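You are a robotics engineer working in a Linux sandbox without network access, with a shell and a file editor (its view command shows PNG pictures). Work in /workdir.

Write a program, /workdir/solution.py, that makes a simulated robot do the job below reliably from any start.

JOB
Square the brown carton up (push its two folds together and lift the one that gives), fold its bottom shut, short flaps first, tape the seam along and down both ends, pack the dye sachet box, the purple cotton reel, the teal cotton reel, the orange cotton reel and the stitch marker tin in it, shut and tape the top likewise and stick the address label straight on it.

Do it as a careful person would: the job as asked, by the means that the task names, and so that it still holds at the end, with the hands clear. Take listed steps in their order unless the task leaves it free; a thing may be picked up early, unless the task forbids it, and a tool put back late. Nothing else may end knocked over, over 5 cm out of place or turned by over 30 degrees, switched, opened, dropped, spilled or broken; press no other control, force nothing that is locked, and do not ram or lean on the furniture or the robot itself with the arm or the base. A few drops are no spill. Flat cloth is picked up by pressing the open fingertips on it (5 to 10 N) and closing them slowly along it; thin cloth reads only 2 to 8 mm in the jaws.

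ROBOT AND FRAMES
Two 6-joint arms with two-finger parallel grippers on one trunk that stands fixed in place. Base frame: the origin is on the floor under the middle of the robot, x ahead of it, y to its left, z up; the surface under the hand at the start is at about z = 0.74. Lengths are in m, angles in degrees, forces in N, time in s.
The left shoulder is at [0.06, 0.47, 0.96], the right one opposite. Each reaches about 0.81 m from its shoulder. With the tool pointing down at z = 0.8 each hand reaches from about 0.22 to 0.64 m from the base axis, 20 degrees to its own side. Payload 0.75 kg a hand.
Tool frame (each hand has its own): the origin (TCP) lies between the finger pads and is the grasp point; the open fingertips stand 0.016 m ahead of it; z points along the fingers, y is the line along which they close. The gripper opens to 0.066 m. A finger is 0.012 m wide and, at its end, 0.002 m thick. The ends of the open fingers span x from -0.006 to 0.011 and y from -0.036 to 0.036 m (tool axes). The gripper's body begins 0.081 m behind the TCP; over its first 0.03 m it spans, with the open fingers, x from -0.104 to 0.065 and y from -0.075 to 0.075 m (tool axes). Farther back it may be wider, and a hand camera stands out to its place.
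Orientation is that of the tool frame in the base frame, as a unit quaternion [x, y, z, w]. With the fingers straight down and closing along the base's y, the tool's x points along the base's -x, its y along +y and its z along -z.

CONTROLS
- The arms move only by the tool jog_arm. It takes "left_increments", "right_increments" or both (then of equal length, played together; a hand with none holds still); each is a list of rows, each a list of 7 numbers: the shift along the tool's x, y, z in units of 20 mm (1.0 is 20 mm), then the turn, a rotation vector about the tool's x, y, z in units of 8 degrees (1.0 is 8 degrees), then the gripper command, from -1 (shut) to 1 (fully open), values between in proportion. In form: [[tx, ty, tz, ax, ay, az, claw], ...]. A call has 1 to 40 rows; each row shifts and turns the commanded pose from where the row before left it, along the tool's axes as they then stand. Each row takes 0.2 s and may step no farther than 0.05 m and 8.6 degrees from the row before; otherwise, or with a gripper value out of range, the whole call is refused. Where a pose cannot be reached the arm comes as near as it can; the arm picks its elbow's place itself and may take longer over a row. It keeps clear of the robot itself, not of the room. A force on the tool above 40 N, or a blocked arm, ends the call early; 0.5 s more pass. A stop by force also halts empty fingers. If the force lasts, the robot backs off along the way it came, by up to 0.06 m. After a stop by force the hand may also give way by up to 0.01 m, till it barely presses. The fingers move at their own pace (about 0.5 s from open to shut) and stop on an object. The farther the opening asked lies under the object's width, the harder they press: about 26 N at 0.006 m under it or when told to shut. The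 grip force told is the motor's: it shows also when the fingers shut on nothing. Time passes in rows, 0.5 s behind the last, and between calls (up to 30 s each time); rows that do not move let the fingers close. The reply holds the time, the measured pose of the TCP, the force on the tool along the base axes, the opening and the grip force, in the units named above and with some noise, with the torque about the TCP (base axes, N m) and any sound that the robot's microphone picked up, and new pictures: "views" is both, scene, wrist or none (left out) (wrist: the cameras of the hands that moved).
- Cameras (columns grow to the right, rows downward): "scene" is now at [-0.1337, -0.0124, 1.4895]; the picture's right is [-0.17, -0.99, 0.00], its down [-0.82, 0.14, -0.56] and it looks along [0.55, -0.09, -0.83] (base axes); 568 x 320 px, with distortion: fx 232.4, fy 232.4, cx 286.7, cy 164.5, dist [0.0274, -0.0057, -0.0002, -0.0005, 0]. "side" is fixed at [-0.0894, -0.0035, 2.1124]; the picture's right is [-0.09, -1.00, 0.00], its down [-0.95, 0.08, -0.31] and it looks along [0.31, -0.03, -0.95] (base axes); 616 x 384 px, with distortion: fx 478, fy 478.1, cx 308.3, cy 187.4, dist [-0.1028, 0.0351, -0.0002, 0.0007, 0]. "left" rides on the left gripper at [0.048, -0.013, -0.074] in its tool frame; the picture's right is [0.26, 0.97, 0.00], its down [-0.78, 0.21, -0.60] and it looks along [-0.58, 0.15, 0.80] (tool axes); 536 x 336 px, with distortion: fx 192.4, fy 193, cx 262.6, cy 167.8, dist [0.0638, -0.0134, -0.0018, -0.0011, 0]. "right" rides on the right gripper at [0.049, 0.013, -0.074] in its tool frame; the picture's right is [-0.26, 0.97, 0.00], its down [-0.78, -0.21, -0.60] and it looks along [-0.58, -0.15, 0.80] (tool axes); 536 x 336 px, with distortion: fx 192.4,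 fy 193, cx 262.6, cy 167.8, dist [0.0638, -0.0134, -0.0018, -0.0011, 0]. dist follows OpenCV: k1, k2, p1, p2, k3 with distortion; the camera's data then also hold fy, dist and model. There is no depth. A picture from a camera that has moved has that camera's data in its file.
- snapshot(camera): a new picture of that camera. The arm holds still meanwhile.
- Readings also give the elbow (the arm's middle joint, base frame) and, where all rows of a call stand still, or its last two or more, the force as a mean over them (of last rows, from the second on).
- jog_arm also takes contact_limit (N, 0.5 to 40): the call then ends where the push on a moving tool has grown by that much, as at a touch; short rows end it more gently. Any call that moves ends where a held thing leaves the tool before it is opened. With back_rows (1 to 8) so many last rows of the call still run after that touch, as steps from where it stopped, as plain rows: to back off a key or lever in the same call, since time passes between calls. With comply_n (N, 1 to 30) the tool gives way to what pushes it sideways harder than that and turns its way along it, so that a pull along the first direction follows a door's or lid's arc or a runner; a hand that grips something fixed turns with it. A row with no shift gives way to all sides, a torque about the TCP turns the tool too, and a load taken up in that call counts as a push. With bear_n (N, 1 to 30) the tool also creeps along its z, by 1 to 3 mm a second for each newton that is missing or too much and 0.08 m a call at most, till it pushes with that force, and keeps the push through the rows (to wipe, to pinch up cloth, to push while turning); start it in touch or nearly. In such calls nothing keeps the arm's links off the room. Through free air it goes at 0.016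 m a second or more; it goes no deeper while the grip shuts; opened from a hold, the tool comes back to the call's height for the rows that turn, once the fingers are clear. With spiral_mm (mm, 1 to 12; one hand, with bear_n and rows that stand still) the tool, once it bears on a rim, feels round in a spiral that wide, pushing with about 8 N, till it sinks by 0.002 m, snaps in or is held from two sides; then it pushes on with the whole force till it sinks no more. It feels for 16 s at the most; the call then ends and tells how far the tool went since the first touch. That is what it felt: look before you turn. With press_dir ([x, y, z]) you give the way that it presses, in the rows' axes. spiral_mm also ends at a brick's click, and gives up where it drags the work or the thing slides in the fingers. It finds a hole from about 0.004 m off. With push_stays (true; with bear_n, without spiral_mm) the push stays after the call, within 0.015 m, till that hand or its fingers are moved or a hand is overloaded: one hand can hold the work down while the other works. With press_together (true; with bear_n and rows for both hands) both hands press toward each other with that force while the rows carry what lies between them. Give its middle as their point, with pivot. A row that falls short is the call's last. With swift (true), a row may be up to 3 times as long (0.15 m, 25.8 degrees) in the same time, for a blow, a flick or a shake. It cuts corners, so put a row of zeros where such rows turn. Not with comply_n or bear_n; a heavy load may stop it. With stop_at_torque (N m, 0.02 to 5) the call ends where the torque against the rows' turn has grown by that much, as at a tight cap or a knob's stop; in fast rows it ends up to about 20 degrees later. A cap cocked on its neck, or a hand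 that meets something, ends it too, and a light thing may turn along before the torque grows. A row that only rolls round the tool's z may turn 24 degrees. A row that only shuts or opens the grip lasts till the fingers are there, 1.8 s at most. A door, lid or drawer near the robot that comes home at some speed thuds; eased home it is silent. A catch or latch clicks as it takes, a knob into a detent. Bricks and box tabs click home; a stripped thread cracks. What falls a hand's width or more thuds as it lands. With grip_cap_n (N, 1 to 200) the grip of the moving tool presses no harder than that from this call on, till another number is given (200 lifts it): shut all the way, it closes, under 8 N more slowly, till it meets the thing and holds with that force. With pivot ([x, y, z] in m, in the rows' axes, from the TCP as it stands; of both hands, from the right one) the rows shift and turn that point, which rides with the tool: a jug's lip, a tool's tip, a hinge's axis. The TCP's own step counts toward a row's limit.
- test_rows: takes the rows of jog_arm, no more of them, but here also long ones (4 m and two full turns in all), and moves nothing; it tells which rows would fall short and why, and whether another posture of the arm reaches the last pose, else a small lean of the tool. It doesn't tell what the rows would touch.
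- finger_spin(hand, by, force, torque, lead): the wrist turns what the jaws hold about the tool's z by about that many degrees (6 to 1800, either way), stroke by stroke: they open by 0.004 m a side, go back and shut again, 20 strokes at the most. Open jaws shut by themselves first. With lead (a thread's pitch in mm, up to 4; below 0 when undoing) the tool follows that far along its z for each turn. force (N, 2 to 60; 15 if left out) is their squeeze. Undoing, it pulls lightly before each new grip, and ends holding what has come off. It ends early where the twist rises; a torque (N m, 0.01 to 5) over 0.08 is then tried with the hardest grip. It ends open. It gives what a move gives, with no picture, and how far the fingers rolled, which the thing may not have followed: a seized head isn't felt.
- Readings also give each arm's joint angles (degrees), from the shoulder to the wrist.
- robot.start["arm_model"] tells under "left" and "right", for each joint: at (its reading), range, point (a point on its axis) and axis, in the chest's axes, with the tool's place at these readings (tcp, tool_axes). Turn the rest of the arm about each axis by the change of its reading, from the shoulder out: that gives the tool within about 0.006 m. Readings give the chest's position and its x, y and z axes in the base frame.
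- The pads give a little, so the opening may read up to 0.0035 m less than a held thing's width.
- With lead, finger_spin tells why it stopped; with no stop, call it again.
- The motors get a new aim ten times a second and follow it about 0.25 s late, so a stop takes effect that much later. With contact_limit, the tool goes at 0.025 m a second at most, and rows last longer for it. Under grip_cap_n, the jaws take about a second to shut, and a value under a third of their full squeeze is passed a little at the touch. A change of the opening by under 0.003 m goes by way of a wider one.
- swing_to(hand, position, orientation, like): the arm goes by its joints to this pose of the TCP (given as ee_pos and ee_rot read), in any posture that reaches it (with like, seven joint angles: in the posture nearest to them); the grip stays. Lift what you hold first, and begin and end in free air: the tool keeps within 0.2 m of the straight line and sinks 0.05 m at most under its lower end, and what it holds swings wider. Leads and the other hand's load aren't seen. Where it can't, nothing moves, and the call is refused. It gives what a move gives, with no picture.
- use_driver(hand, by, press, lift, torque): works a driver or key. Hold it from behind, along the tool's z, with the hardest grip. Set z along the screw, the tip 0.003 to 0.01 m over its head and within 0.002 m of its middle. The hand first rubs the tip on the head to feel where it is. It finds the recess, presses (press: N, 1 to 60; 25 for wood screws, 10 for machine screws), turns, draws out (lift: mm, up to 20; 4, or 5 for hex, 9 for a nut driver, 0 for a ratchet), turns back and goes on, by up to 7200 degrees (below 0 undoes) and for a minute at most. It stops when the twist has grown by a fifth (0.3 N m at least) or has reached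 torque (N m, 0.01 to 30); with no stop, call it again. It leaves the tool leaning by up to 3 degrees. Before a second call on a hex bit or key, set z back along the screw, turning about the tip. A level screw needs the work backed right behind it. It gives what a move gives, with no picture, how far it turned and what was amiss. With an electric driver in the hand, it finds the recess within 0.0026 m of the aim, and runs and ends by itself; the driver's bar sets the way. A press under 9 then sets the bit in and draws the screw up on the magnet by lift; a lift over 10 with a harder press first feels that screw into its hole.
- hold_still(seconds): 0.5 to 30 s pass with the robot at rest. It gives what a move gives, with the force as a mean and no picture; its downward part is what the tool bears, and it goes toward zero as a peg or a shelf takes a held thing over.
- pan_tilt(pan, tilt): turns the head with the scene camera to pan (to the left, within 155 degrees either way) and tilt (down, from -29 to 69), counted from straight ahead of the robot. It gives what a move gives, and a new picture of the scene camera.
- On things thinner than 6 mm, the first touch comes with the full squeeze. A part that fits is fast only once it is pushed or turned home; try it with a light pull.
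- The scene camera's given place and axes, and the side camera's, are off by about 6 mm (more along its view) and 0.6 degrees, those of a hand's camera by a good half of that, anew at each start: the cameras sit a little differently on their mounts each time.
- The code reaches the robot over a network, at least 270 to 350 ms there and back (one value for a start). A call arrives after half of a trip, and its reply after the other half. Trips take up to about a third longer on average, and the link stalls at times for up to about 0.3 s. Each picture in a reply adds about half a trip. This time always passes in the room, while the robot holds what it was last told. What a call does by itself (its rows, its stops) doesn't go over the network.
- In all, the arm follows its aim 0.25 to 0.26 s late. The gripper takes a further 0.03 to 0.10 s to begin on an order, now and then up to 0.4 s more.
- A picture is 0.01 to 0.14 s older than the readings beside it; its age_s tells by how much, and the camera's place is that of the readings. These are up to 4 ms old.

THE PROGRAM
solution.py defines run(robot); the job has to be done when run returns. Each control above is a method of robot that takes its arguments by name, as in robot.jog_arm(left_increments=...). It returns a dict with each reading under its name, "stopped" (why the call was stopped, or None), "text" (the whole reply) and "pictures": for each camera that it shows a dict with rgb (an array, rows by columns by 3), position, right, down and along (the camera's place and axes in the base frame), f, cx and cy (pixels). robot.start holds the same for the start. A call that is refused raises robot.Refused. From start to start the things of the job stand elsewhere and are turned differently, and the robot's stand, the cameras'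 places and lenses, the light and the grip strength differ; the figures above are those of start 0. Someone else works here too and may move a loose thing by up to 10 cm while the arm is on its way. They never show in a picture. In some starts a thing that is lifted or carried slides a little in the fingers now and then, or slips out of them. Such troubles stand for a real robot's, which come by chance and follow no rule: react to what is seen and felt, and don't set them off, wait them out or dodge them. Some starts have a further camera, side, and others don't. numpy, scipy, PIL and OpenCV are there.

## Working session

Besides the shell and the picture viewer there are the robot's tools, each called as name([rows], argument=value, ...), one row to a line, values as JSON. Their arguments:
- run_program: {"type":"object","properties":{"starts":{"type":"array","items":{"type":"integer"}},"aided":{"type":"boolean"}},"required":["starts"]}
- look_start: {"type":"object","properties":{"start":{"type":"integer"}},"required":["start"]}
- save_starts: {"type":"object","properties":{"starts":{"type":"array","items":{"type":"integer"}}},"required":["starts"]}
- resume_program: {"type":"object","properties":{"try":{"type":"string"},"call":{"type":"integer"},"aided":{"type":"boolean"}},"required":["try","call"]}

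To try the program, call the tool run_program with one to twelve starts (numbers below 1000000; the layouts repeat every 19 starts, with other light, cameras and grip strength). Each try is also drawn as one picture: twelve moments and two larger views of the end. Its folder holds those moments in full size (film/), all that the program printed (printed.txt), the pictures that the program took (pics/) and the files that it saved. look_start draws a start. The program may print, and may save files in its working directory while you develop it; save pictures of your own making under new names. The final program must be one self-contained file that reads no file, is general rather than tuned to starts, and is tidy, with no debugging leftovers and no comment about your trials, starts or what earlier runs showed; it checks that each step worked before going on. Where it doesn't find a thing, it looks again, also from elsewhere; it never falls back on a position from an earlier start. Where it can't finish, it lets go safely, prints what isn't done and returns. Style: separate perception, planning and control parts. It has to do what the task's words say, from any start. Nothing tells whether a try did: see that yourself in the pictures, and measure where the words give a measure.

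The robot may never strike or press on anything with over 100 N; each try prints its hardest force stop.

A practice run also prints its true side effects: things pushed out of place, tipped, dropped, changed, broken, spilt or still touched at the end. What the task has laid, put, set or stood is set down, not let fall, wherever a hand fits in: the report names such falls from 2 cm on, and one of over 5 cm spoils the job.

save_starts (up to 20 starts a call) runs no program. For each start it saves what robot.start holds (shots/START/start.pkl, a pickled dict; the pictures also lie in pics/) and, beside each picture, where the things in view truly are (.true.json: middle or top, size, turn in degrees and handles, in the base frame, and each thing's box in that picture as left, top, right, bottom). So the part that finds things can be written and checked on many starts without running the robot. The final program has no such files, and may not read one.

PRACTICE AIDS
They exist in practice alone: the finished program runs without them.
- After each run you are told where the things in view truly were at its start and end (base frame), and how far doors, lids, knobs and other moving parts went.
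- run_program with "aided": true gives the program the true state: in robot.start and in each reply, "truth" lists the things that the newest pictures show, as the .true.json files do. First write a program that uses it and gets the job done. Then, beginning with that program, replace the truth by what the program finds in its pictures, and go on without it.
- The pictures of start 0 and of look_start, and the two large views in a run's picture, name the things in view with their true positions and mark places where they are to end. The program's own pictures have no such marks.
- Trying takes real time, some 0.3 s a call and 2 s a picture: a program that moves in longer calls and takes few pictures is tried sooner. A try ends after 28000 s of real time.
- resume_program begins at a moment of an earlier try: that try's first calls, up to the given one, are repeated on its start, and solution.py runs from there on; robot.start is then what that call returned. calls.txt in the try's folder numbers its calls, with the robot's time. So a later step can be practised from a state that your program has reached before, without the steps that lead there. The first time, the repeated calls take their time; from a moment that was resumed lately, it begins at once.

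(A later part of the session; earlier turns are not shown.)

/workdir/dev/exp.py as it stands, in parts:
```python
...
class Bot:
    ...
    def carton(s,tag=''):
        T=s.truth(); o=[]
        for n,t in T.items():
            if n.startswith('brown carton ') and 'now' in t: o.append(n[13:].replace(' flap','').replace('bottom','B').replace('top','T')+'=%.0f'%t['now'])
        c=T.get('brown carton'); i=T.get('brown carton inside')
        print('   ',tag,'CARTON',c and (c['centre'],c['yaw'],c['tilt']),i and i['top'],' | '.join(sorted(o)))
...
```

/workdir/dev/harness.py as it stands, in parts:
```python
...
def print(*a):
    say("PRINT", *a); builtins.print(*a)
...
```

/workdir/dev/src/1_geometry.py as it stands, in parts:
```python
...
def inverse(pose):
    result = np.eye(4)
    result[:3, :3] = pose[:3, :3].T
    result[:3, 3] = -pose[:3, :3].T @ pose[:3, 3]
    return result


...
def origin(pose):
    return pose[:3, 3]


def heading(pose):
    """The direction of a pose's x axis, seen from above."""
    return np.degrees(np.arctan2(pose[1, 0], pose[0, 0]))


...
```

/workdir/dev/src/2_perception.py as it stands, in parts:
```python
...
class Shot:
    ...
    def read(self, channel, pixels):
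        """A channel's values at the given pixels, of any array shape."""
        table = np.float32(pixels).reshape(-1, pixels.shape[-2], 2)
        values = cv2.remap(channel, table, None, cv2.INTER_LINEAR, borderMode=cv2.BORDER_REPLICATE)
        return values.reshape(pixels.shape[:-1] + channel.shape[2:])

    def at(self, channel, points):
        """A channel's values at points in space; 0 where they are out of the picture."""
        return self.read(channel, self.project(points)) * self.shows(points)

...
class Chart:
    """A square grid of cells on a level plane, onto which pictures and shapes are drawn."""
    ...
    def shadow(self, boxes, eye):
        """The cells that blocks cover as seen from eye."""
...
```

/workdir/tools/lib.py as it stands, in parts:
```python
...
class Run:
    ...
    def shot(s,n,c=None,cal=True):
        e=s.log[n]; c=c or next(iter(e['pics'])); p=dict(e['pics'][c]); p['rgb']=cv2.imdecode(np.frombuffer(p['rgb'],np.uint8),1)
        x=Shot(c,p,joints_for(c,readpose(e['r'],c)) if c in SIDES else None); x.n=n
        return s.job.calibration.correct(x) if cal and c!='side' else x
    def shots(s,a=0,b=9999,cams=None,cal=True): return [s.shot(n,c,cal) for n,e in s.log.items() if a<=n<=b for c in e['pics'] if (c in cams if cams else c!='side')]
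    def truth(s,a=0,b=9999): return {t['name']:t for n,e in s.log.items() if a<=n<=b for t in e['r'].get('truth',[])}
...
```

View /workdir/view/a.png

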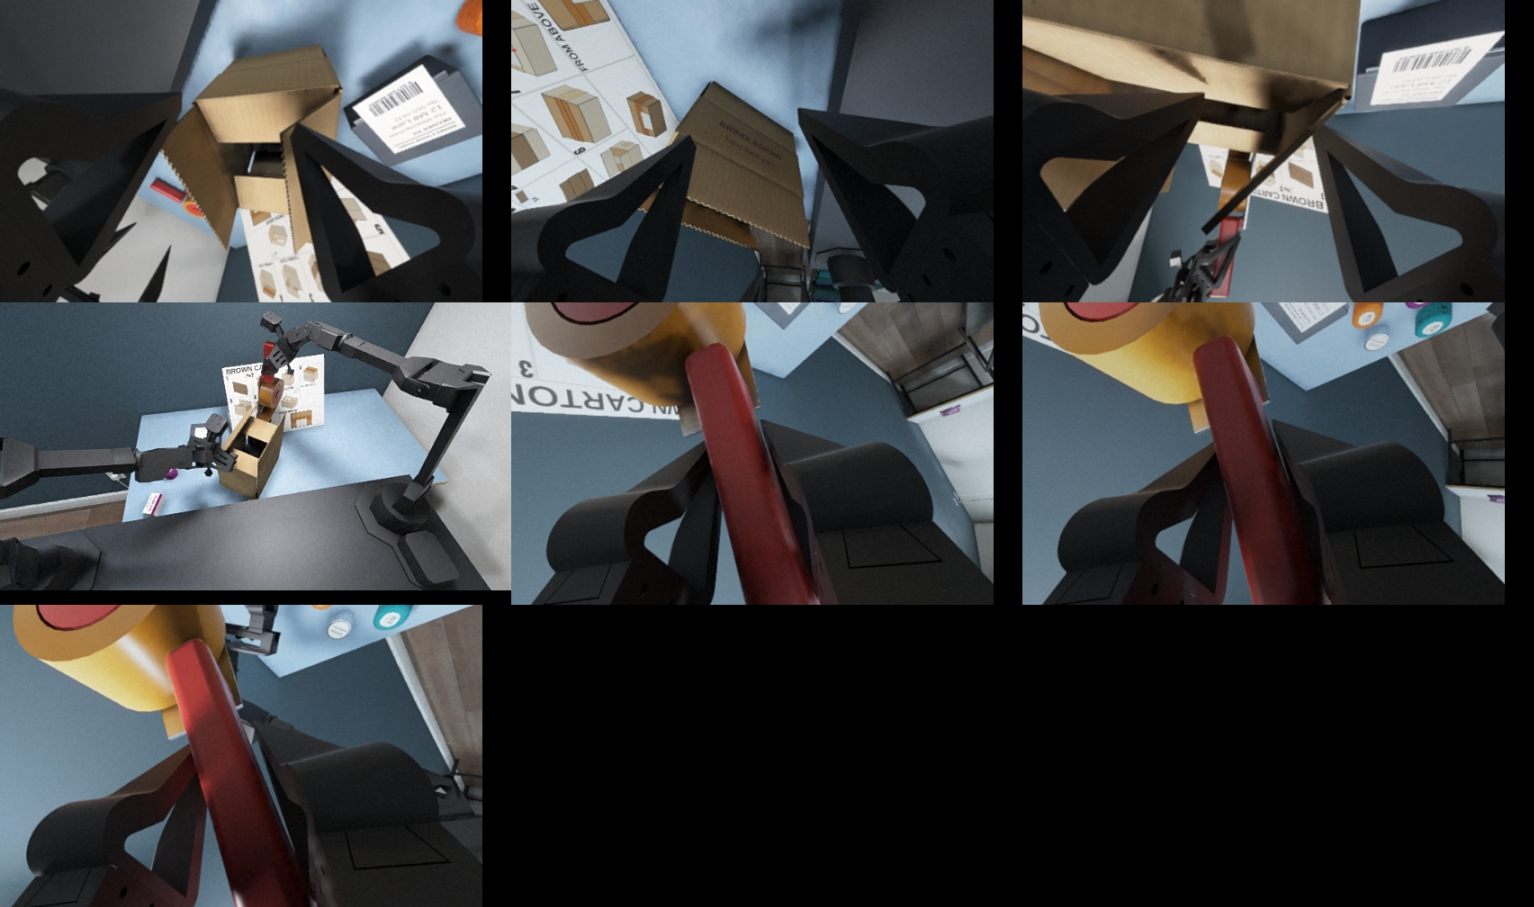

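```bash
cd /workdir; sed -n 1,175p dev/src/2_perception.py
```

```text
# ======================================================================================
# Perception
# ======================================================================================

TABLE_COLOUR = np.array([0.8, 0.92, 1.0])
WORKTOP = grid(np.arange(0.24, 0.5, 0.01), np.arange(-0.5, 0.3, 0.01), (TABLE,))


def ramp(value, low, high):
    """0 at low and 1 at high, linear between them."""
    return np.clip((value - low) / (high - low), 0, 1).astype(np.float32)


class Shot:
    """One picture with its camera. Until calibrated, the camera is where the robot says."""

    def __init__(self, name, picture, joints=None):
        self.name, self.joints, self.rgb = name, joints, picture["rgb"]
        self.pose = aimed(picture["position"], picture["along"], np.array(picture["right"]))
        self.mount = self.pose if joints is None else inverse(tool_pose(name, joints)) @ self.pose
        self.focal = np.array([picture["f"], picture.get("fy", picture["f"])])
        self.centre = np.array([picture["cx"], picture["cy"]])
        self.distortion = picture.get("dist", (0.0,) * 5)
        self.gains = np.ones(3)

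    @property
    def eye(self):
        return origin(self.pose)

    def locate(self, offsets, mount_error):
        """Moves the camera to where the arm's joint offsets and the error of its mount put it."""
        carrier = np.eye(4) if self.joints is None else tool_pose(self.name, self.joints + offsets)
        self.pose = carrier @ self.mount @ shift(*mount_error[:3]) @ spin(mount_error[3:])

    def project(self, points):
        local = (points - self.eye) @ self.pose[:3, :3]
        x, y = np.moveaxis(local[..., :2] / np.maximum(local[..., 2:], 1e-3), -1, 0)
        k1, k2, p1, p2, k3 = self.distortion
        r2 = np.minimum(x * x + y * y, 3.5)
        radial = 1 + r2 * (k1 + r2 * (k2 + r2 * k3))
        bent = [x * radial + 2 * p1 * x * y + p2 * (r2 + 2 * x * x), y * radial + p1 * (r2 + 2 * y * y) + 2 * p2 * x * y]
        return np.stack(bent, axis=-1) * self.focal + self.centre

    def shows(self, points):
        pixels = self.project(points)
        inside = np.all((pixels >= 1) & (pixels <= np.array(self.rgb.shape[1::-1]) - 2), axis=-1)
        return inside & ((points - self.eye) @ self.pose[:3, 2] > 0.02)

    def read(self, channel, pixels):
        """A channel's values at the given pixels, of any array shape."""
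        table = np.float32(pixels).reshape(-1, pixels.shape[-2], 2)
        values = cv2.remap(channel, table, None, cv2.INTER_LINEAR, borderMode=cv2.BORDER_REPLICATE)
        return values.reshape(pixels.shape[:-1] + channel.shape[2:])

    def at(self, channel, points):
        """A channel's values at points in space; 0 where they are out of the picture."""
        return self.read(channel, self.project(points)) * self.shows(points)

    @cached_property
    def untoned(self):
        """The picture, smoothed, with the camera's flattening of bright colours undone."""
        linear = (np.float32(self.rgb) / 255)**2.2
        return cv2.GaussianBlur((linear / (1 - 0.65 * linear))**(1 / 2.2), (0, 0), 0.7)

    def worktop(self):
        """The colours seen where the table's top is."""
        points = WORKTOP[self.shows(WORKTOP)]
        return self.read(self.untoned, self.project(points)) if len(points) else np.zeros((0, 3))

    def table_colour(self):
        """The colour that the bare table has in this picture; None if too little of it shows."""
        colours = self.worktop()
        total = colours.sum(axis=1)
        pale = (total > 0.7 * np.percentile([0, *total], 80)) & (colours[:, 0] - colours[:, 2] < 0.07 * total)
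        return np.median(colours[pale], axis=0) if pale.sum() > 20 else None

    @cached_property
    def colour(self):
        """The picture, balanced and exposed so that the table has its true colour."""
        colours = self.worktop() * self.gains / TABLE_COLOUR
        exposures = colours.mean(axis=1)
        table = (np.ptp(colours, axis=1) < 0.12 * exposures) & (exposures > 0.5)
        exposure = np.median(exposures[table]) if table.sum() > 60 else 1.0
        return np.float32(self.untoned * self.gains / exposure)

    @cached_property
    def light(self):
        return self.colour.mean(axis=2)

    @cached_property
    def warmth(self):
        """About 0.2 on card, 0 on white and grey, and -0.07 on the table."""
        return (self.colour[..., 0] - self.colour[..., 2]) / (3 * self.light + 0.15)

    @cached_property
    def card(self):
        """1 on card and other warm colours, -1 on light or cold ones, 0 on the dark arms, which may hide card."""
        light = ramp(self.warmth, 0.1, 0.05) * ramp(self.light, 0.45, 0.6)
        cold = ramp(self.warmth, -0.02, -0.05) * ramp(self.light, 0.2, 0.3)
        return ramp(self.warmth, 0.075, 0.13) * ramp(self.light, 0.1, 0.2) - np.maximum(light, cold)

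    @cached_property
    def hues(self):
        """For each colour that the things have, how much a pixel is of it, from 0 to 1."""
        red, green, blue = np.moveaxis(self.colour / (3 * self.light[..., None] + 0.15), -1, 0)
        lit = ramp(self.light, 0.35, 0.5)
        hues = {"purple": ramp(np.minimum(red, blue) - green, 0.03, 0.1),
                "teal": ramp(np.minimum(green, blue) - red, 0.1, 0.19) * ramp(self.light, 0.15, 0.25),
                "orange": ramp(red - blue, 0.25, 0.33) * ramp(green - blue, 0.06, 0.12),
                "red": ramp(red - green, 0.15, 0.27) * ramp(np.abs(green - blue), 0.1, 0.06),
                "bright": ramp(self.light, 0.5, 1.0)}
        plain = 1 - np.maximum.reduce([hues[name] for name in ("purple", "teal", "orange", "red")])
        paleness = ramp(self.warmth, -0.055, -0.02)
        hues["white"] = paleness * ramp(self.warmth, 0.15, 0.11) * plain * ramp(self.light, 0.5, 0.75)
        hues["table"] = (1 - paleness) * plain * lit
        return hues


# ---- Finding a shape in views from above ---------------------------------------------

class Chart:
    """A square grid of cells on a level plane, onto which pictures and shapes are drawn."""

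    def __init__(self, centre, half, cell):
        self.centre, self.cell, self.middle = np.array(centre, float), cell, int(round(half / cell))
        steps = np.arange(-self.middle, self.middle + 1) * cell
        self.points = self.centre + np.stack([*np.meshgrid(steps, steps), np.zeros((len(steps),) * 2)], axis=-1)

    def shadow(self, boxes, eye):
        """The cells that blocks cover as seen from eye."""
        mask = np.zeros(self.points.shape[:2], np.uint8)
        for box in boxes:
            rays = box.corners() - eye
            spots = eye + rays * ((self.centre[2] - eye[2]) / np.minimum(rays[:, 2], -0.02))[:, None]
            cells = ((spots - self.centre)[:, :2] / self.cell + self.middle) * 16
            cv2.fillConvexPoly(mask, cv2.convexHull(np.int32(np.round(cells))), 1, shift=4)
        return np.float32(mask)


def correlate(values, template):
    return cv2.filter2D(values, -1, template, borderType=cv2.BORDER_CONSTANT)


@dataclass(frozen=True)
class Patch:
    """A level part of a pattern, and how much each hue seen there speaks for the thing.

    It is the band from inner to outer round a rectangle, which may be as small as a point.
    """
    height: float
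    hues: dict
    outer: float
    inner: float = -1.0
    half: tuple = (0.0, 0.0)
    centre: tuple = (0.0, 0.0)

    def stencil(self, chart, yaw):
        distance = outside(np.abs(apply(turn(Z, -yaw), chart.points)[..., :2] - self.centre) - self.half)
        cover = ramp(np.minimum(self.outer - distance, distance - self.inner), -chart.cell / 2, chart.cell / 2)
        return cover / cover.sum()

    def size(self):
        return length(self.centre) + length(self.half) + self.outer


def reel_pattern(hue):
    top, radius = TABLE + REEL[2], REEL[0] / 2
    return [Patch(top, {hue: 0.5, "white": -0.2, "table": -0.5}, radius, 0.016), Patch(top, {hue: -0.3, "white": 0.2}, 0.015),
            Patch(TABLE + REEL[2] / 2, {hue: 0.3, "table": -0.3}, radius),
            Patch(TABLE + REEL[2] / 2, {hue: -0.3, "table": 0.2}, radius + 0.025, radius + 0.01)]


def dye_box_pattern():
```

```bash
cd /workdir; sed -n 395,458p dev/src/2_perception.py; cat > tools/flaps.py <<'EOF'
exec(open('/workdir/tools/lib.py').read())
for d in sorted(sum((glob.glob(f'/workdir/runs/{p}*') for p in sys.argv[1:]),[])):
    try: R=Run(d)
    except Exception: continue
    for k in (3,6,13):
        if k in R.marks and k+1 in R.marks:
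            a,b=R.at(k).carton,R.at(k+1).carton; n=R.marks[k+1]['n']
            T=R.truth(n-3,n); w='bottom' if k==3 else 'top'
            m=inverse(a.pose)@b.pose
            print(R.name,k,(origin(m)[:2]*1000).round(),round(heading(m)),np.round(b.upper[::2]),[round(T.get(f'brown carton {s} {w} flap',{}).get('now',999)) for s in ('front','back')])
EOF
python3 tools/flaps.py 108 113 115
```

```text
    before, peak, after = (slope[row, best + step] for step in (-1, 0, 1))
    fine = np.clip(0.5 * (before - after) / np.minimum(before - 2 * peak + after, -1e-6), -0.5, 0.5)
    found = merit[row, best] > 0.02
    seen = start + (best - reach + fine)[:, None] * normal
    return Outline(index[keep][found], local[keep][found], normal[found], seen[found])


def fit_outline(shots, build, spread, reaches, sign=1, noise=3.0):
    """The parameters that bring a model's outline onto the card's in all pictures.

    build(parameters) returns the model's blocks and may move the cameras. The parameters
    start at 0 and are expected to be within spread. Returns them, and for each picture
    the misfits of its outline points.
    """
    x = np.zeros(len(spread))
    for reach in reaches:
        boxes = build(x * spread)
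        outlines = [trace_outline(shot, boxes, reach, sign) for shot in shots]

        def misfits(values):
            model = build(values * spread)
            return [outline.misfit(shot, model) for shot, outline in zip(shots, outlines)]

        first = np.concatenate(misfits(x))
        slopes = np.column_stack([np.concatenate(misfits(x + 0.01 * axis)) - first for axis in np.eye(len(x))]) / 0.01
        step = np.zeros(len(x))
        for scale in np.geomspace(reach, max(0.7, reach / 6), 6):
            weighted = slopes.T / (noise**2 * (1 + ((first + slopes @ step) / scale)**2))
            step = -np.linalg.solve(weighted @ slopes + np.eye(len(x)), weighted @ first + x)
        x += step
    return x * spread, misfits(x)


def covers(shots, carton):
    """Whether the carton's model covers the card in the pictures, and little else.

    The top of the upright carton does not count, since other things may show there.
    """
    chart = Chart(origin(carton.pose), 0.3, 0.003)
    ignored = [BASE_PLATE] + [block(carton.rim, (0.2, 0.145, 0))] * (carton.lower == SHUT)
    inside, around = [], []
    for shot in shots:
        shadow = chart.shadow(carton.panels(), shot.eye)
        card = shot.at(shot.card, chart.points) * (1 - chart.shadow(ignored, shot.eye))
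        inside.append(card[cv2.erode(shadow, np.ones((3, 3))) > 0])
        around.append(card[cv2.dilate(shadow, np.ones((9, 9))) > cv2.dilate(shadow, np.ones((5, 5)))])
    inside, around = (np.mean(card > 0.5) / (np.mean(np.abs(card) > 0.5) + 1e-9) for card in map(np.concatenate, (inside, around)))
    covers.last = f"in {inside:.3f} around {around:.2f}"  #DEV
    return inside > 0.94 and around < 0.35


def confirmed(shots, carton, misfits):
    """Whether the carton's model covers the card, and the card ends at the model's outline."""
    close = np.abs(np.concatenate(misfits)) < 2
    covers(shots, carton), say("      confirm", covers.last, close.sum(), "%.2f" % (close.sum() / max(1, len(close))))  #DEV
    return covers(shots, carton) and close.sum() > max(60, 0.75 * len(close))


def nudged(carton, x, y, yaw):
    """The carton shifted on the table and turned about its middle."""
    centre = origin(carton.pose)
    return replace(carton, pose=placed(*centre + (x, y, 0), yaw) @ shift(*-centre) @ carton.pose)


108_start209 3 [1. 5.] 1 [47. 47.] [46, 46]
108_start209 6 [-1.  0.] 1 [-36. -36.] [999, -38]
108_start209 13 [ 1. -0.] 0 [47. 48.] [46, 46]
108_start210 3 [3. 3.] 0 [46. 47.] [45, 46]
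108_start210 6 [0. 2.] -2 [-36. -32.] [999, -38]
108_start210 13 [-0.  0.] 0 [46. 47.] [46, 46]
108_start211 3 [4. 9.] 1 [46. 49.] [45, 47]
108_start211 6 [0. 2.] 0 [-38. -36.] [-38, -39]
108_start211 13 [ 1. -0.] -1 [46. 48.] [47, 46]
108_start213 3 [6. 4.] -1 [44. 48.] [44, 47]
108_start213 6 [-2. -2.] 0 [-34. -32.] [-34, -38]
108_start213 13 [2. 1.] 0 [44. 48.] [46, 44]
108_start214 3 [2. 5.] 0 [44. 48.] [46, 48]
108_start216 3 [4. 7.] 0 [47. 48.] [46, 47]
108_start216 6 [-1.  2.] -1 [-39. -33.] [-36, -38]
108_start216 13 [0. 2.] 0 [47. 47.] [46, 46]
108_start219 3 [3. 9.] 1 [48. 47.] [46, 47]
108_start219 6 [-1.  3.] 0 [-39. -36.] [-39, -39]
108_start220 3 [ 3. 10.] 0 [56. 48.] [46, 47]
108_start220 6 [-2.  4.] 1 [-40. -36.] [-39, -39]
108_start220 13 [-1.  6.] 0 [46. 47.] [46, 46]
108_start221 3 [2. 7.] 0 [46. 48.] [46, 47]
108_start221 6 [-0.  2.] 0 [-40. -35.] [999, -39]
108_start221 13 [1. 2.] 0 [46. 48.] [46, 46]
108_start222 3 [ 3. 10.] 1 [44. 48.] [45, 47]
108_start222 6 [0. 1.] 0 [-36. -35.] [-37, -39]
108_start224 3 [7. 5.] 1 [46. 48.] [45, 47]
108_start224 6 [1. 0.] 0 [-38. -36.] [999, -38]
108_start224 13 [2. 0.] 0 [47. 47.] [46, 46]
108_start225 3 [4. 8.] 0 [62. 47.] [46, 47]
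113_start228 3 [5. 5.] 1 [45. 48.] [45, 46]
113_start229 3 [4. 6.] 0 [46. 48.] [46, 46]
113_start230 3 [7. 7.] -1 [46. 49.] [45, 47]
113_start237 3 [4. 6.] 1 [46. 47.] [46, 46]
113_start238 3 [2. 9.] 1 [47. 47.] [46, 46]
113_start240 3 [ 5. 13.] 0 [44. 49.] [46, 47]
113_start243 3 [3. 6.] 1 [47. 47.] [46, 46]
113_start246 3 [3. 9.] 0 [49. 48.] [44, 47]
115_start247 3 [2. 7.] 1 [53. 47.] [46, 46]
115_start247 6 [-1.  0.] 0 [-36. -34.] [999, -40]
115_start247 13 [1. 0.] 0 [48. 48.] [47, 46]
115_start248 3 [4. 7.] 0 [45. 48.] [46, 46]
115_start248 6 [-1.  6.] -1 [-38. -34.] [999, -38]
115_start248 13 [0. 1.] 0 [46. 47.] [46, 46]
115_start249 3 [5. 7.] 1 [46. 49.] [45, 47]
115_start249 6 [-2.  1.] 0 [-33. -33.] [-36, -36]
115_start249 13 [1. 0.] 0 [46. 47.] [46, 46]
115_start250 3 [5. 8.] 0 [45. 47.] [45, 46]
115_start250 6 [-1.  0.] 0 [-39. -37.] [-39, -38]
115_start250 13 [ 1. -1.] 1 [46. 49.] [47, 46]
115_start253 3 [4. 6.] 0 [45. 47.] [45, 47]
115_start253 6 [-1.  1.] 1 [-34. -36.] [-38, -39]
115_start253 13 [-0.  1.] 0 [46. 48.] [46, 46]
115_start256 3 [2. 4.] 1 [46. 47.] [46, 46]
115_start256 6 [-1.  3.] 1 [-37. -35.] [-37, -38]
115_start258 3 [4. 6.] 1 [55. 48.] [46, 47]
115_start258 6 [-1.  3.] 1 [-37. -36.] [999, -39]
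115_start258 13 [1. 1.] 0 [46. 48.] [46, 46]
115_start259 3 [ 6. 60.] 1 [43. 40.] [2, 39]
115_start260 3 [0. 3.] 1 [44. 48.] [44, 46]
115_start260 6 [-2. -0.] 0 [-36. -38.] [-36, -37]
115_start260 13 [1. 2.] 0 [45. 48.] [46, 46]
115_start261 3 [5. 7.] 0 [47. 48.] [46, 47]
115_start261 6 [-0.  2.] -1 [-39. -37.] [999, -39]
115_start261 13 [0. 1.] 0 [47. 47.] [46, 46]
115_start263 3 [ 5. 16.] 0 [52. 48.] [46, 47]
115_start263 6 [-1.  4.] 0 [-37. -39.] [999, -38]
115_start263 13 [1. 4.] 0 [46. 47.] [46, 47]
```

```bash
cd /workdir; sed -n 335,394p dev/src/2_perception.py; sed -n 285,383p dev/src/1_geometry.py
```

```text
    return motion @ place


# ---- Fitting a model of blocks to the outline of the card ----------------------------

def edge_points(boxes, spacing=0.008):
    """Points along the long edges of blocks: the block's index, the point in its frame, the edge's axis."""
    index, local, axis = [], [], []
    for number, box in enumerate(boxes):
        for along in np.flatnonzero(box.half > spacing):
            shares = [(-1, 1)] * 3
            shares[along] = np.linspace(-0.9, 0.9, int(2 * box.half[along] / spacing))
            points = grid(*shares) * box.half
            index += [number] * len(points)
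            axis += [along] * len(points)
            local.append(points)
    return np.array(index), np.vstack(local), np.array(axis)


def place_points(boxes, index, local):
    poses = np.array([box.pose for box in boxes])[index]
    return np.einsum("nij,nj->ni", poses[:, :3, :3], local) + poses[:, :3, 3]


@dataclass
class Outline:
    """Points of a model's outline in a picture, and where along its normals the card was seen to end."""
    index: np.ndarray
    local: np.ndarray
    normal: np.ndarray
    seen: np.ndarray

    def misfit(self, shot, boxes):
        """In pixels."""
        return np.sum((shot.project(place_points(boxes, self.index, self.local)) - self.seen) * self.normal, axis=1)


def trace_outline(shot, boxes, reach, sign):
    """Looks for the end of the card within reach pixels of the model's outline; with sign -1 the card is outside of it."""
    index, local, axis = edge_points(boxes)
    points = place_points(boxes, index, local)
    poses = np.array([box.pose for box in boxes])[index]
    outward = np.cross(points - shot.eye, poses[np.arange(len(axis)), :3, axis])
    outward *= (np.sign(np.sum(outward * (points - poses[:, :3, 3]), axis=1)) / (length(outward) + 1e-9))[:, None]
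    pixel = length(points - shot.eye)[:, None] / shot.focal[0]
    keep = shot.shows(points)
    for probe, box in itertools.product((points + 0.0002 * outward, points + 4 * pixel * outward), boxes):
        keep &= ~box.hit(shot.eye, probe)
    if not keep.any():
        return Outline(index[keep], local[keep], np.zeros((0, 2)), np.zeros((0, 2)))
    start = shot.project(points[keep])
    tangent = shot.project(points[keep] + 1e-3 * poses[np.arange(len(axis)), :3, axis][keep]) - start
    normal = tangent[:, ::-1] * (-1, 1) / (length(tangent)[:, None] + 1e-9)
    normal *= np.sign(np.sum((shot.project((points + 1e-3 * outward)[keep]) - start) * normal, axis=1))[:, None]
    steps = np.arange(-reach - 3, reach + 4)
    lines = start[:, None] + steps[:, None] * normal[:, None]
    warmth, card = sign * shot.read(shot.warmth, lines), sign * shot.read(shot.card, lines)
    slope = warmth[:, 2:-4] - warmth[:, 4:-2]
    merit = slope * (card[:, :-6] > 0.5) * (card[:, 6:] < -0.5) * (1 - 0.5 * np.abs(steps[3:-3]) / reach)
    row, best = np.arange(len(start)), np.clip(merit.argmax(axis=1), 1, 2 * reach - 1)
    if name == "leaflet":
        return [block(place @ turn(Y, 20) @ shift(0.1), (0.2, 0.42, 0.285))]
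    if name == "label feeder":
        return [block(place @ shift(0.026), (0.118, 0.12, LABEL_HEIGHT - TABLE))]
    if name == "address label":
        return bulk("label feeder", place) + [block(place @ shift(z=LABEL_HEIGHT - TABLE - 0.01), (LABEL_LENGTH, LABEL_WIDTH, 0.01))]
    box = block(place, ITEMS.get(name, GUN_SIZE))
    return [Drum(box.pose, box.half) if box.half[0] == box.half[1] else box]


def bulks(places, *without):
    return [box for name, place in places.items() if name not in without for box in bulk(name, place)]


def gun_blocks(gun):
    """The tape gun's roll and handle, which have warm colours."""
    roll = [Box(gun @ shift(*GUN_HUB) @ turn(Z, angle), np.array([ROLL_RADIUS, 0.0147, 0.024])) for angle in range(0, 180, 30)]
    return roll + [Box(gun @ shift(*GUN_HANDLE), np.array([0.062, 0.0115, 0.016]))]


@dataclass(frozen=True)
class Carton:
    """The carton as a tube of four walls with a flap at both ends of each.

    Its frame has x along the long walls and z through the tube. Skew is the angle between
    a long and a short wall. The flaps of the upper (+z) and lower end are listed for the
    walls at -y, +x, +y, -x, by how far they are folded in.
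    """
    pose: np.ndarray
    skew: float = 90.0
    upper: tuple = (0.0, 0.0, 0.0, 0.0)
    lower: tuple = (0.0, 0.0, 0.0, 0.0)

    @property
    def rim(self):
        """The frame in the middle of the upper end, level with the outside of its shut flaps."""
        return self.pose @ shift(z=WALL / 2 + CARD / 2)

    @property
    def lying(self):
        return abs(self.pose[2, 2]) < 0.5

    def with_flaps(self, long=None, short=None):
        """The carton with both long or both short flaps of its upper end at another angle."""
        angles = zip(self.upper, (long, short) * 2)
        return replace(self, upper=tuple(old if new is None else new for old, new in angles))

    def folds(self):
        """The four folds between the walls, at mid-height and on the inside, in the carton's frame."""
        long, short = (HALF_LENGTH - CARD) * X, (HALF_WIDTH - CARD) * (cos(self.skew) * X + sin(self.skew) * Y)
        return np.array([-long - short, long - short, long + short, -long + short])

    def panels(self):
        folds, boxes = self.folds(), []
        for index, (start, end) in enumerate(zip(folds, np.roll(folds, -1, axis=0))):
            span = length(end - start)
            wall = self.pose @ aimed((start + end) / 2, Z, end - start) @ shift(y=-CARD / 2)
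            boxes.append(Box(wall, np.array([span, CARD, WALL]) / 2))
            hinge = WALL / 2 - CARD * (index % 2)
            for way, angle in ((1, self.upper[index]), (-1, self.lower[index])):
                flap = wall @ shift(z=way * hinge) @ turn(X, -way * angle) @ shift(z=way * FLAP / 2)
                boxes.append(Box(flap, np.array([span - 2 * CARD, CARD, FLAP]) / 2))
        return boxes

    def corners(self):
        return np.vstack([panel.corners() for panel in self.panels()])

    def bulk(self):
        corners = apply(inverse(self.pose), self.corners())
        low, high = corners.min(axis=0), corners.max(axis=0)
        return Box(self.pose @ shift(*(low + high) / 2), (high - low) / 2)

    def sides(self):
        """The walls and the upper flaps, thickened outwards: what is in the way of a hand that reaches in."""
        return [Box(panel.pose @ shift(y=-0.02), panel.half + 0.02 * Y) for index, panel in enumerate(self.panels()) if index % 3 < 2]

    def resting(self):
        """Raised or lowered so that it touches the table."""
        return replace(self, pose=shift(z=TABLE - self.corners()[:, 2].min()) @ self.pose)

    def place(self):
        """For the standing tube, the level frame on the table under its middle."""
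        return placed(*origin(self.pose)[:2], TABLE, heading(self.pose))

    def bed(self):
        """For the lying tube, the level frame on the table under the middle of its lowest wall."""
        return placed(*apply(self.pose, self.folds()[:2].mean(axis=0))[:2], TABLE, heading(self.pose))


SHUT = (90.0,) * 4


def lying_carton(bed, skew=FLAT_SKEW):
    across = HALF_WIDTH - CARD
    return Carton(bed @ shift(across * cos(skew), 0, CARD + across * sin(skew)) @ turn(X, 90), skew)


def standing_carton(place, lower=(0.0,) * 4):
    return Carton(place, lower=lower).resting()
```

```bash
cd /workdir; cat > tools/flapscan.py <<'EOF'
exec(open('/workdir/tools/lib.py').read())
def scan(shots, carton, index):
    chart = Chart(origin(carton.pose), 0.3, 0.003)
    cards = [shot.at(shot.card, chart.points) for shot in shots]
    def score(angle):
        panels = replace(carton, upper=tuple(angle if i == index else a for i, a in enumerate(carton.upper))).panels()
        return sum(np.sum(card * chart.shadow(panels, shot.eye)) for card, shot in zip(cards, shots))
    A=np.arange(-60,91,6); s=np.array([score(a) for a in A]); return A[s.argmax()], s.max()-score(carton.upper[index])
for d in sorted(sum((glob.glob(f'/workdir/runs/{p}*') for p in sys.argv[1:]),[])):
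    try: R=Run(d)
    except Exception: continue
    out=[]
    for k in (1,2,3,4,5,6,11,12,13,14):
        if k in R.marks and k+1 in R.marks:
            b=R.at(k+1).carton; n=R.marks[k+1]['n']
            if k in (4,14): n-=4
            S=R.shots(n-2,n); T=R.truth(n-3,n); w='bottom' if k<5 else 'top'
            if len(S)!=3: continue
            t=time.process_time(); r=[scan(S,b,i) for i in (0,2)]; t=time.process_time()-t
            out.append(f"{k}:"+'/'.join('%d>%d(%d)'%(b.upper[i],*x) for i,x in zip((0,2),r)))
    print(R.name[-3:],*out,round(t,2))
EOF
python3 tools/flapscan.py 115 108_start21
```

```text
210 1:1>0(-182)/0>0(6) 2:0>0(37)/0>0(-31) 3:45>42(-209)/46>48(-99) 5:2>6(-313)/1>0(-26) 6:-36>-42(64)/-31>-36(-9) 11:-36>-42(54)/-32>-36(0) 12:-36>-36(-61)/-32>-30(-47) 13:46>18(-30)/46>48(-214) 0.1
211 1:1>0(-31)/0>0(34) 2:0>0(2)/0>0(-2) 3:45>42(-59)/48>48(-4) 5:1>6(-274)/0>0(-24) 6:-37>-36(-36)/-36>-42(21) 11:-37>-42(42)/-36>-42(69) 12:-39>-42(-42)/-36>-36(2) 13:45>48(-30)/48>48(12) 0.11
213 1:1>-6(67)/1>0(-74) 2:0>-6(-1)/1>6(-9) 3:43>42(-36)/48>48(6) 5:1>-48(102)/0>0(-29) 6:-34>-42(90)/-31>-30(29) 11:-31>-42(144)/-32>-30(18) 12:-37>-36(18)/-33>-30(-26) 13:43>42(-187)/48>48(13) 0.1
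214 1:1>0(95)/0>0(39) 2:1>-6(163)/1>0(-53) 3:44>42(-136)/47>48(9) 5:2>0(-150)/3>0(-164) 0.1
216 1:0>0(0)/0>0(8) 2:0>0(0)/0>0(-20) 3:46>42(61)/48>48(5) 5:1>0(-1)/0>0(36) 6:-38>-42(2)/-33>-36(38) 11:-38>-42(1)/-35>-42(11) 12:-38>-36(-39)/-34>-36(-47) 13:47>48(-43)/46>48(-161) 0.11
219 1:1>0(123)/0>0(1) 2:0>0(21)/0>0(36) 3:48>42(97)/46>48(-91) 5:1>0(151)/1>0(28) 6:-38>-42(85)/-36>-36(1) 0.1
247 1:2>0(-31)/0>0(16) 2:0>0(33)/0>0(7) 3:53>48(144)/46>48(-160) 5:1>0(55)/1>0(-84) 6:-35>-36(7)/-34>-30(-15) 11:-35>-42(66)/-34>-36(-2) 12:-39>-42(-42)/-34>-36(-27) 13:48>48(-1)/48>48(29) 0.1
248 1:0>0(-163)/0>0(-10) 2:0>-6(-4)/0>0(0) 3:45>48(-172)/47>48(-24) 5:1>6(-252)/0>0(6) 6:-37>-42(111)/-34>-36(4) 11:-36>-42(82)/-34>-36(6) 12:-37>-36(-93)/-35>-36(-10) 13:45>42(-27)/46>48(-237) 0.1
249 1:1>0(-59)/0>0(19) 2:0>0(6)/1>0(-92) 3:45>42(-30)/48>48(21) 5:0>0(-209)/1>0(12) 6:-33>-36(76)/-33>-36(3) 11:-32>-42(85)/-34>-36(2) 12:-35>-36(0)/-33>-30(-71) 13:46>48(-115)/47>48(-80) 0.1
250 1:0>0(-35)/1>0(12) 2:0>0(-11)/0>0(-2) 3:45>42(-314)/46>48(-41) 5:0>0(-3)/1>0(-95) 6:-39>-42(-5)/-36>-36(-2) 11:-40>-42(-5)/-35>-36(0) 12:-38>-36(-45)/-37>-36(-29) 13:46>48(-112)/48>48(11) 0.1
252 1:0>18(247)/-3>-18(982) 0.1
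253 1:0>0(0)/0>0(24) 2:0>0(-5)/-1>0(-38) 3:45>42(-121)/47>48(-11) 5:0>0(-111)/1>0(-25) 6:-34>-42(285)/-36>-36(0) 11:-32>-42(288)/-38>-42(0) 12:-39>-42(-27)/-35>-36(0) 13:46>48(16)/47>48(-12) 0.1
256 1:2>0(254)/0>0(26) 2:0>0(20)/0>0(-54) 3:46>42(-71)/46>48(-140) 5:1>0(-334)/1>0(19) 6:-37>-42(-32)/-34>-36(26) 0.1
258 1:0>0(-2)/0>0(-23) 2:0>0(-1)/0>0(14) 3:54>48(123)/48>48(67) 5:1>0(-138)/1>0(-18) 6:-37>-42(18)/-36>-36(0) 11:-36>-42(26)/-36>-42(4) 12:-39>-42(-35)/-36>-36(-7) 13:46>48(-11)/47>48(-26) 0.1
259 1:0>0(-33)/0>0(-6) 2:0>0(-3)/0>0(0) 3:43>0(4580)/40>36(-151) 0.1
260 1:0>0(-22)/2>0(-48) 2:0>0(0)/0>0(-39) 3:43>42(-123)/47>48(-11) 5:0>0(-176)/1>0(-42) 6:-35>-36(8)/-37>-36(3) 11:-37>-36(-7)/-35>-36(1) 12:-36>-36(0)/-34>-36(-8) 13:44>48(-78)/48>48(0) 0.1
261 1:2>0(121)/0>0(-13) 2:0>0(-11)/0>0(-9) 3:46>42(52)/48>48(42) 5:4>-54(693)/1>0(-29) 6:-39>-42(70)/-36>-36(6) 11:-39>-42(54)/-39>-42(2) 12:-39>-42(-48)/-38>-36(-88) 13:47>48(-89)/46>48(-127) 0.1
263 1:1>0(45)/0>0(88) 2:1>0(-6)/-1>0(38) 3:52>48(273)/48>48(0) 5:0>0(-55)/0>0(2) 6:-37>-48(275)/-38>-36(-2) 11:-37>-48(132)/-40>-36(22) 12:-38>-36(-43)/-38>-36(-85) 13:45>48(119)/46>48(-97) 0.1
```

```bash
cd /workdir; cat > tools/flapscan2.py <<'EOF'
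exec(open('/workdir/tools/flapscan.py').read().split("for d in")[0])
for d in sorted(sum((glob.glob(f'/workdir/runs/{p}*') for p in sys.argv[1:]),[])):
    try: R=Run(d)
    except Exception: continue
    out=[]
    for k in (4,14,17):
        if k in R.marks and k+1 in R.marks:
            b=R.at(k+1).carton; n1=R.marks[k+1]['n']
            ns=[n for n in range(n1-14,n1-1) if [list(R.log[n+i]['pics']) if n+i in R.log else 0 for i in range(3)]==[['left'],['right'],['scene']]]
            for n in ns[:1]:
                S=R.shots(n,n+2); r=[scan(S,b,i) for i in (0,2)]
                out.append(f"{k}:"+'/'.join('%d>%d(%d)'%(b.upper[i],*x) for i,x in zip((0,2),r)))
    print(R.name[-3:],*out)
EOF
python3 tools/flapscan2.py 115 108
```

```text
209 4:90>60(92)/90>78(107) 14:90>84(9)/90>84(23) 17:90>84(16)/90>84(12)
210 4:90>90(0)/90>90(0) 14:90>-24(635)/90>90(0) 17:90>84(33)/90>84(12)
211 4:90>90(0)/90>90(0) 14:90>90(0)/90>90(0) 17:90>84(10)/90>84(13)
213 4:90>54(163)/90>84(6) 14:90>90(0)/90>90(0) 17:90>90(0)/90>84(1)
214 4:90>48(92)/90>66(117)
216 4:90>84(5)/90>90(0) 14:90>90(0)/90>90(0) 17:90>84(12)/90>90(0)
219 4:90>66(255)/90>60(537)
220 4:90>84(20)/90>84(69) 14:90>90(0)/90>84(16) 17:90>78(42)/90>84(14)
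221 4:90>90(0)/90>84(88) 14:90>84(89)/90>84(50) 17:90>78(36)/90>90(0)
222 4:90>90(0)/90>84(57)
224 4:90>72(167)/90>90(0)
225
247 4:90>84(13)/90>78(123) 14:90>84(4)/90>84(9) 17:90>84(21)/90>84(13)
248 4:90>90(0)/90>90(0) 14:90>-24(382)/90>90(0) 17:90>84(34)/90>84(7)
249 4:90>90(0)/90>90(0) 14:90>90(0)/90>84(9) 17:90>84(6)/90>84(13)
250 4:90>90(0)/90>84(47) 14:90>84(22)/90>84(13) 17:90>84(17)/90>84(13)
252
253 4:90>90(0)/90>84(20) 14:90>84(17)/90>84(45) 17:90>84(3)/90>84(30)
256 4:90>84(22)/90>90(0)
258 4:90>90(0)/90>84(75) 14:90>90(0)/90>90(0) 17:90>84(36)/90>84(9)
259
260 4:90>90(0)/90>84(1)
261 4:90>90(0)/90>90(0) 14:90>90(0)/90>90(0) 17:90>90(0)/90>90(0)
263 4:90>48(37)/90>84(26) 14:90>90(0)/90>84(46) 17:90>90(0)/90>84(26)
```

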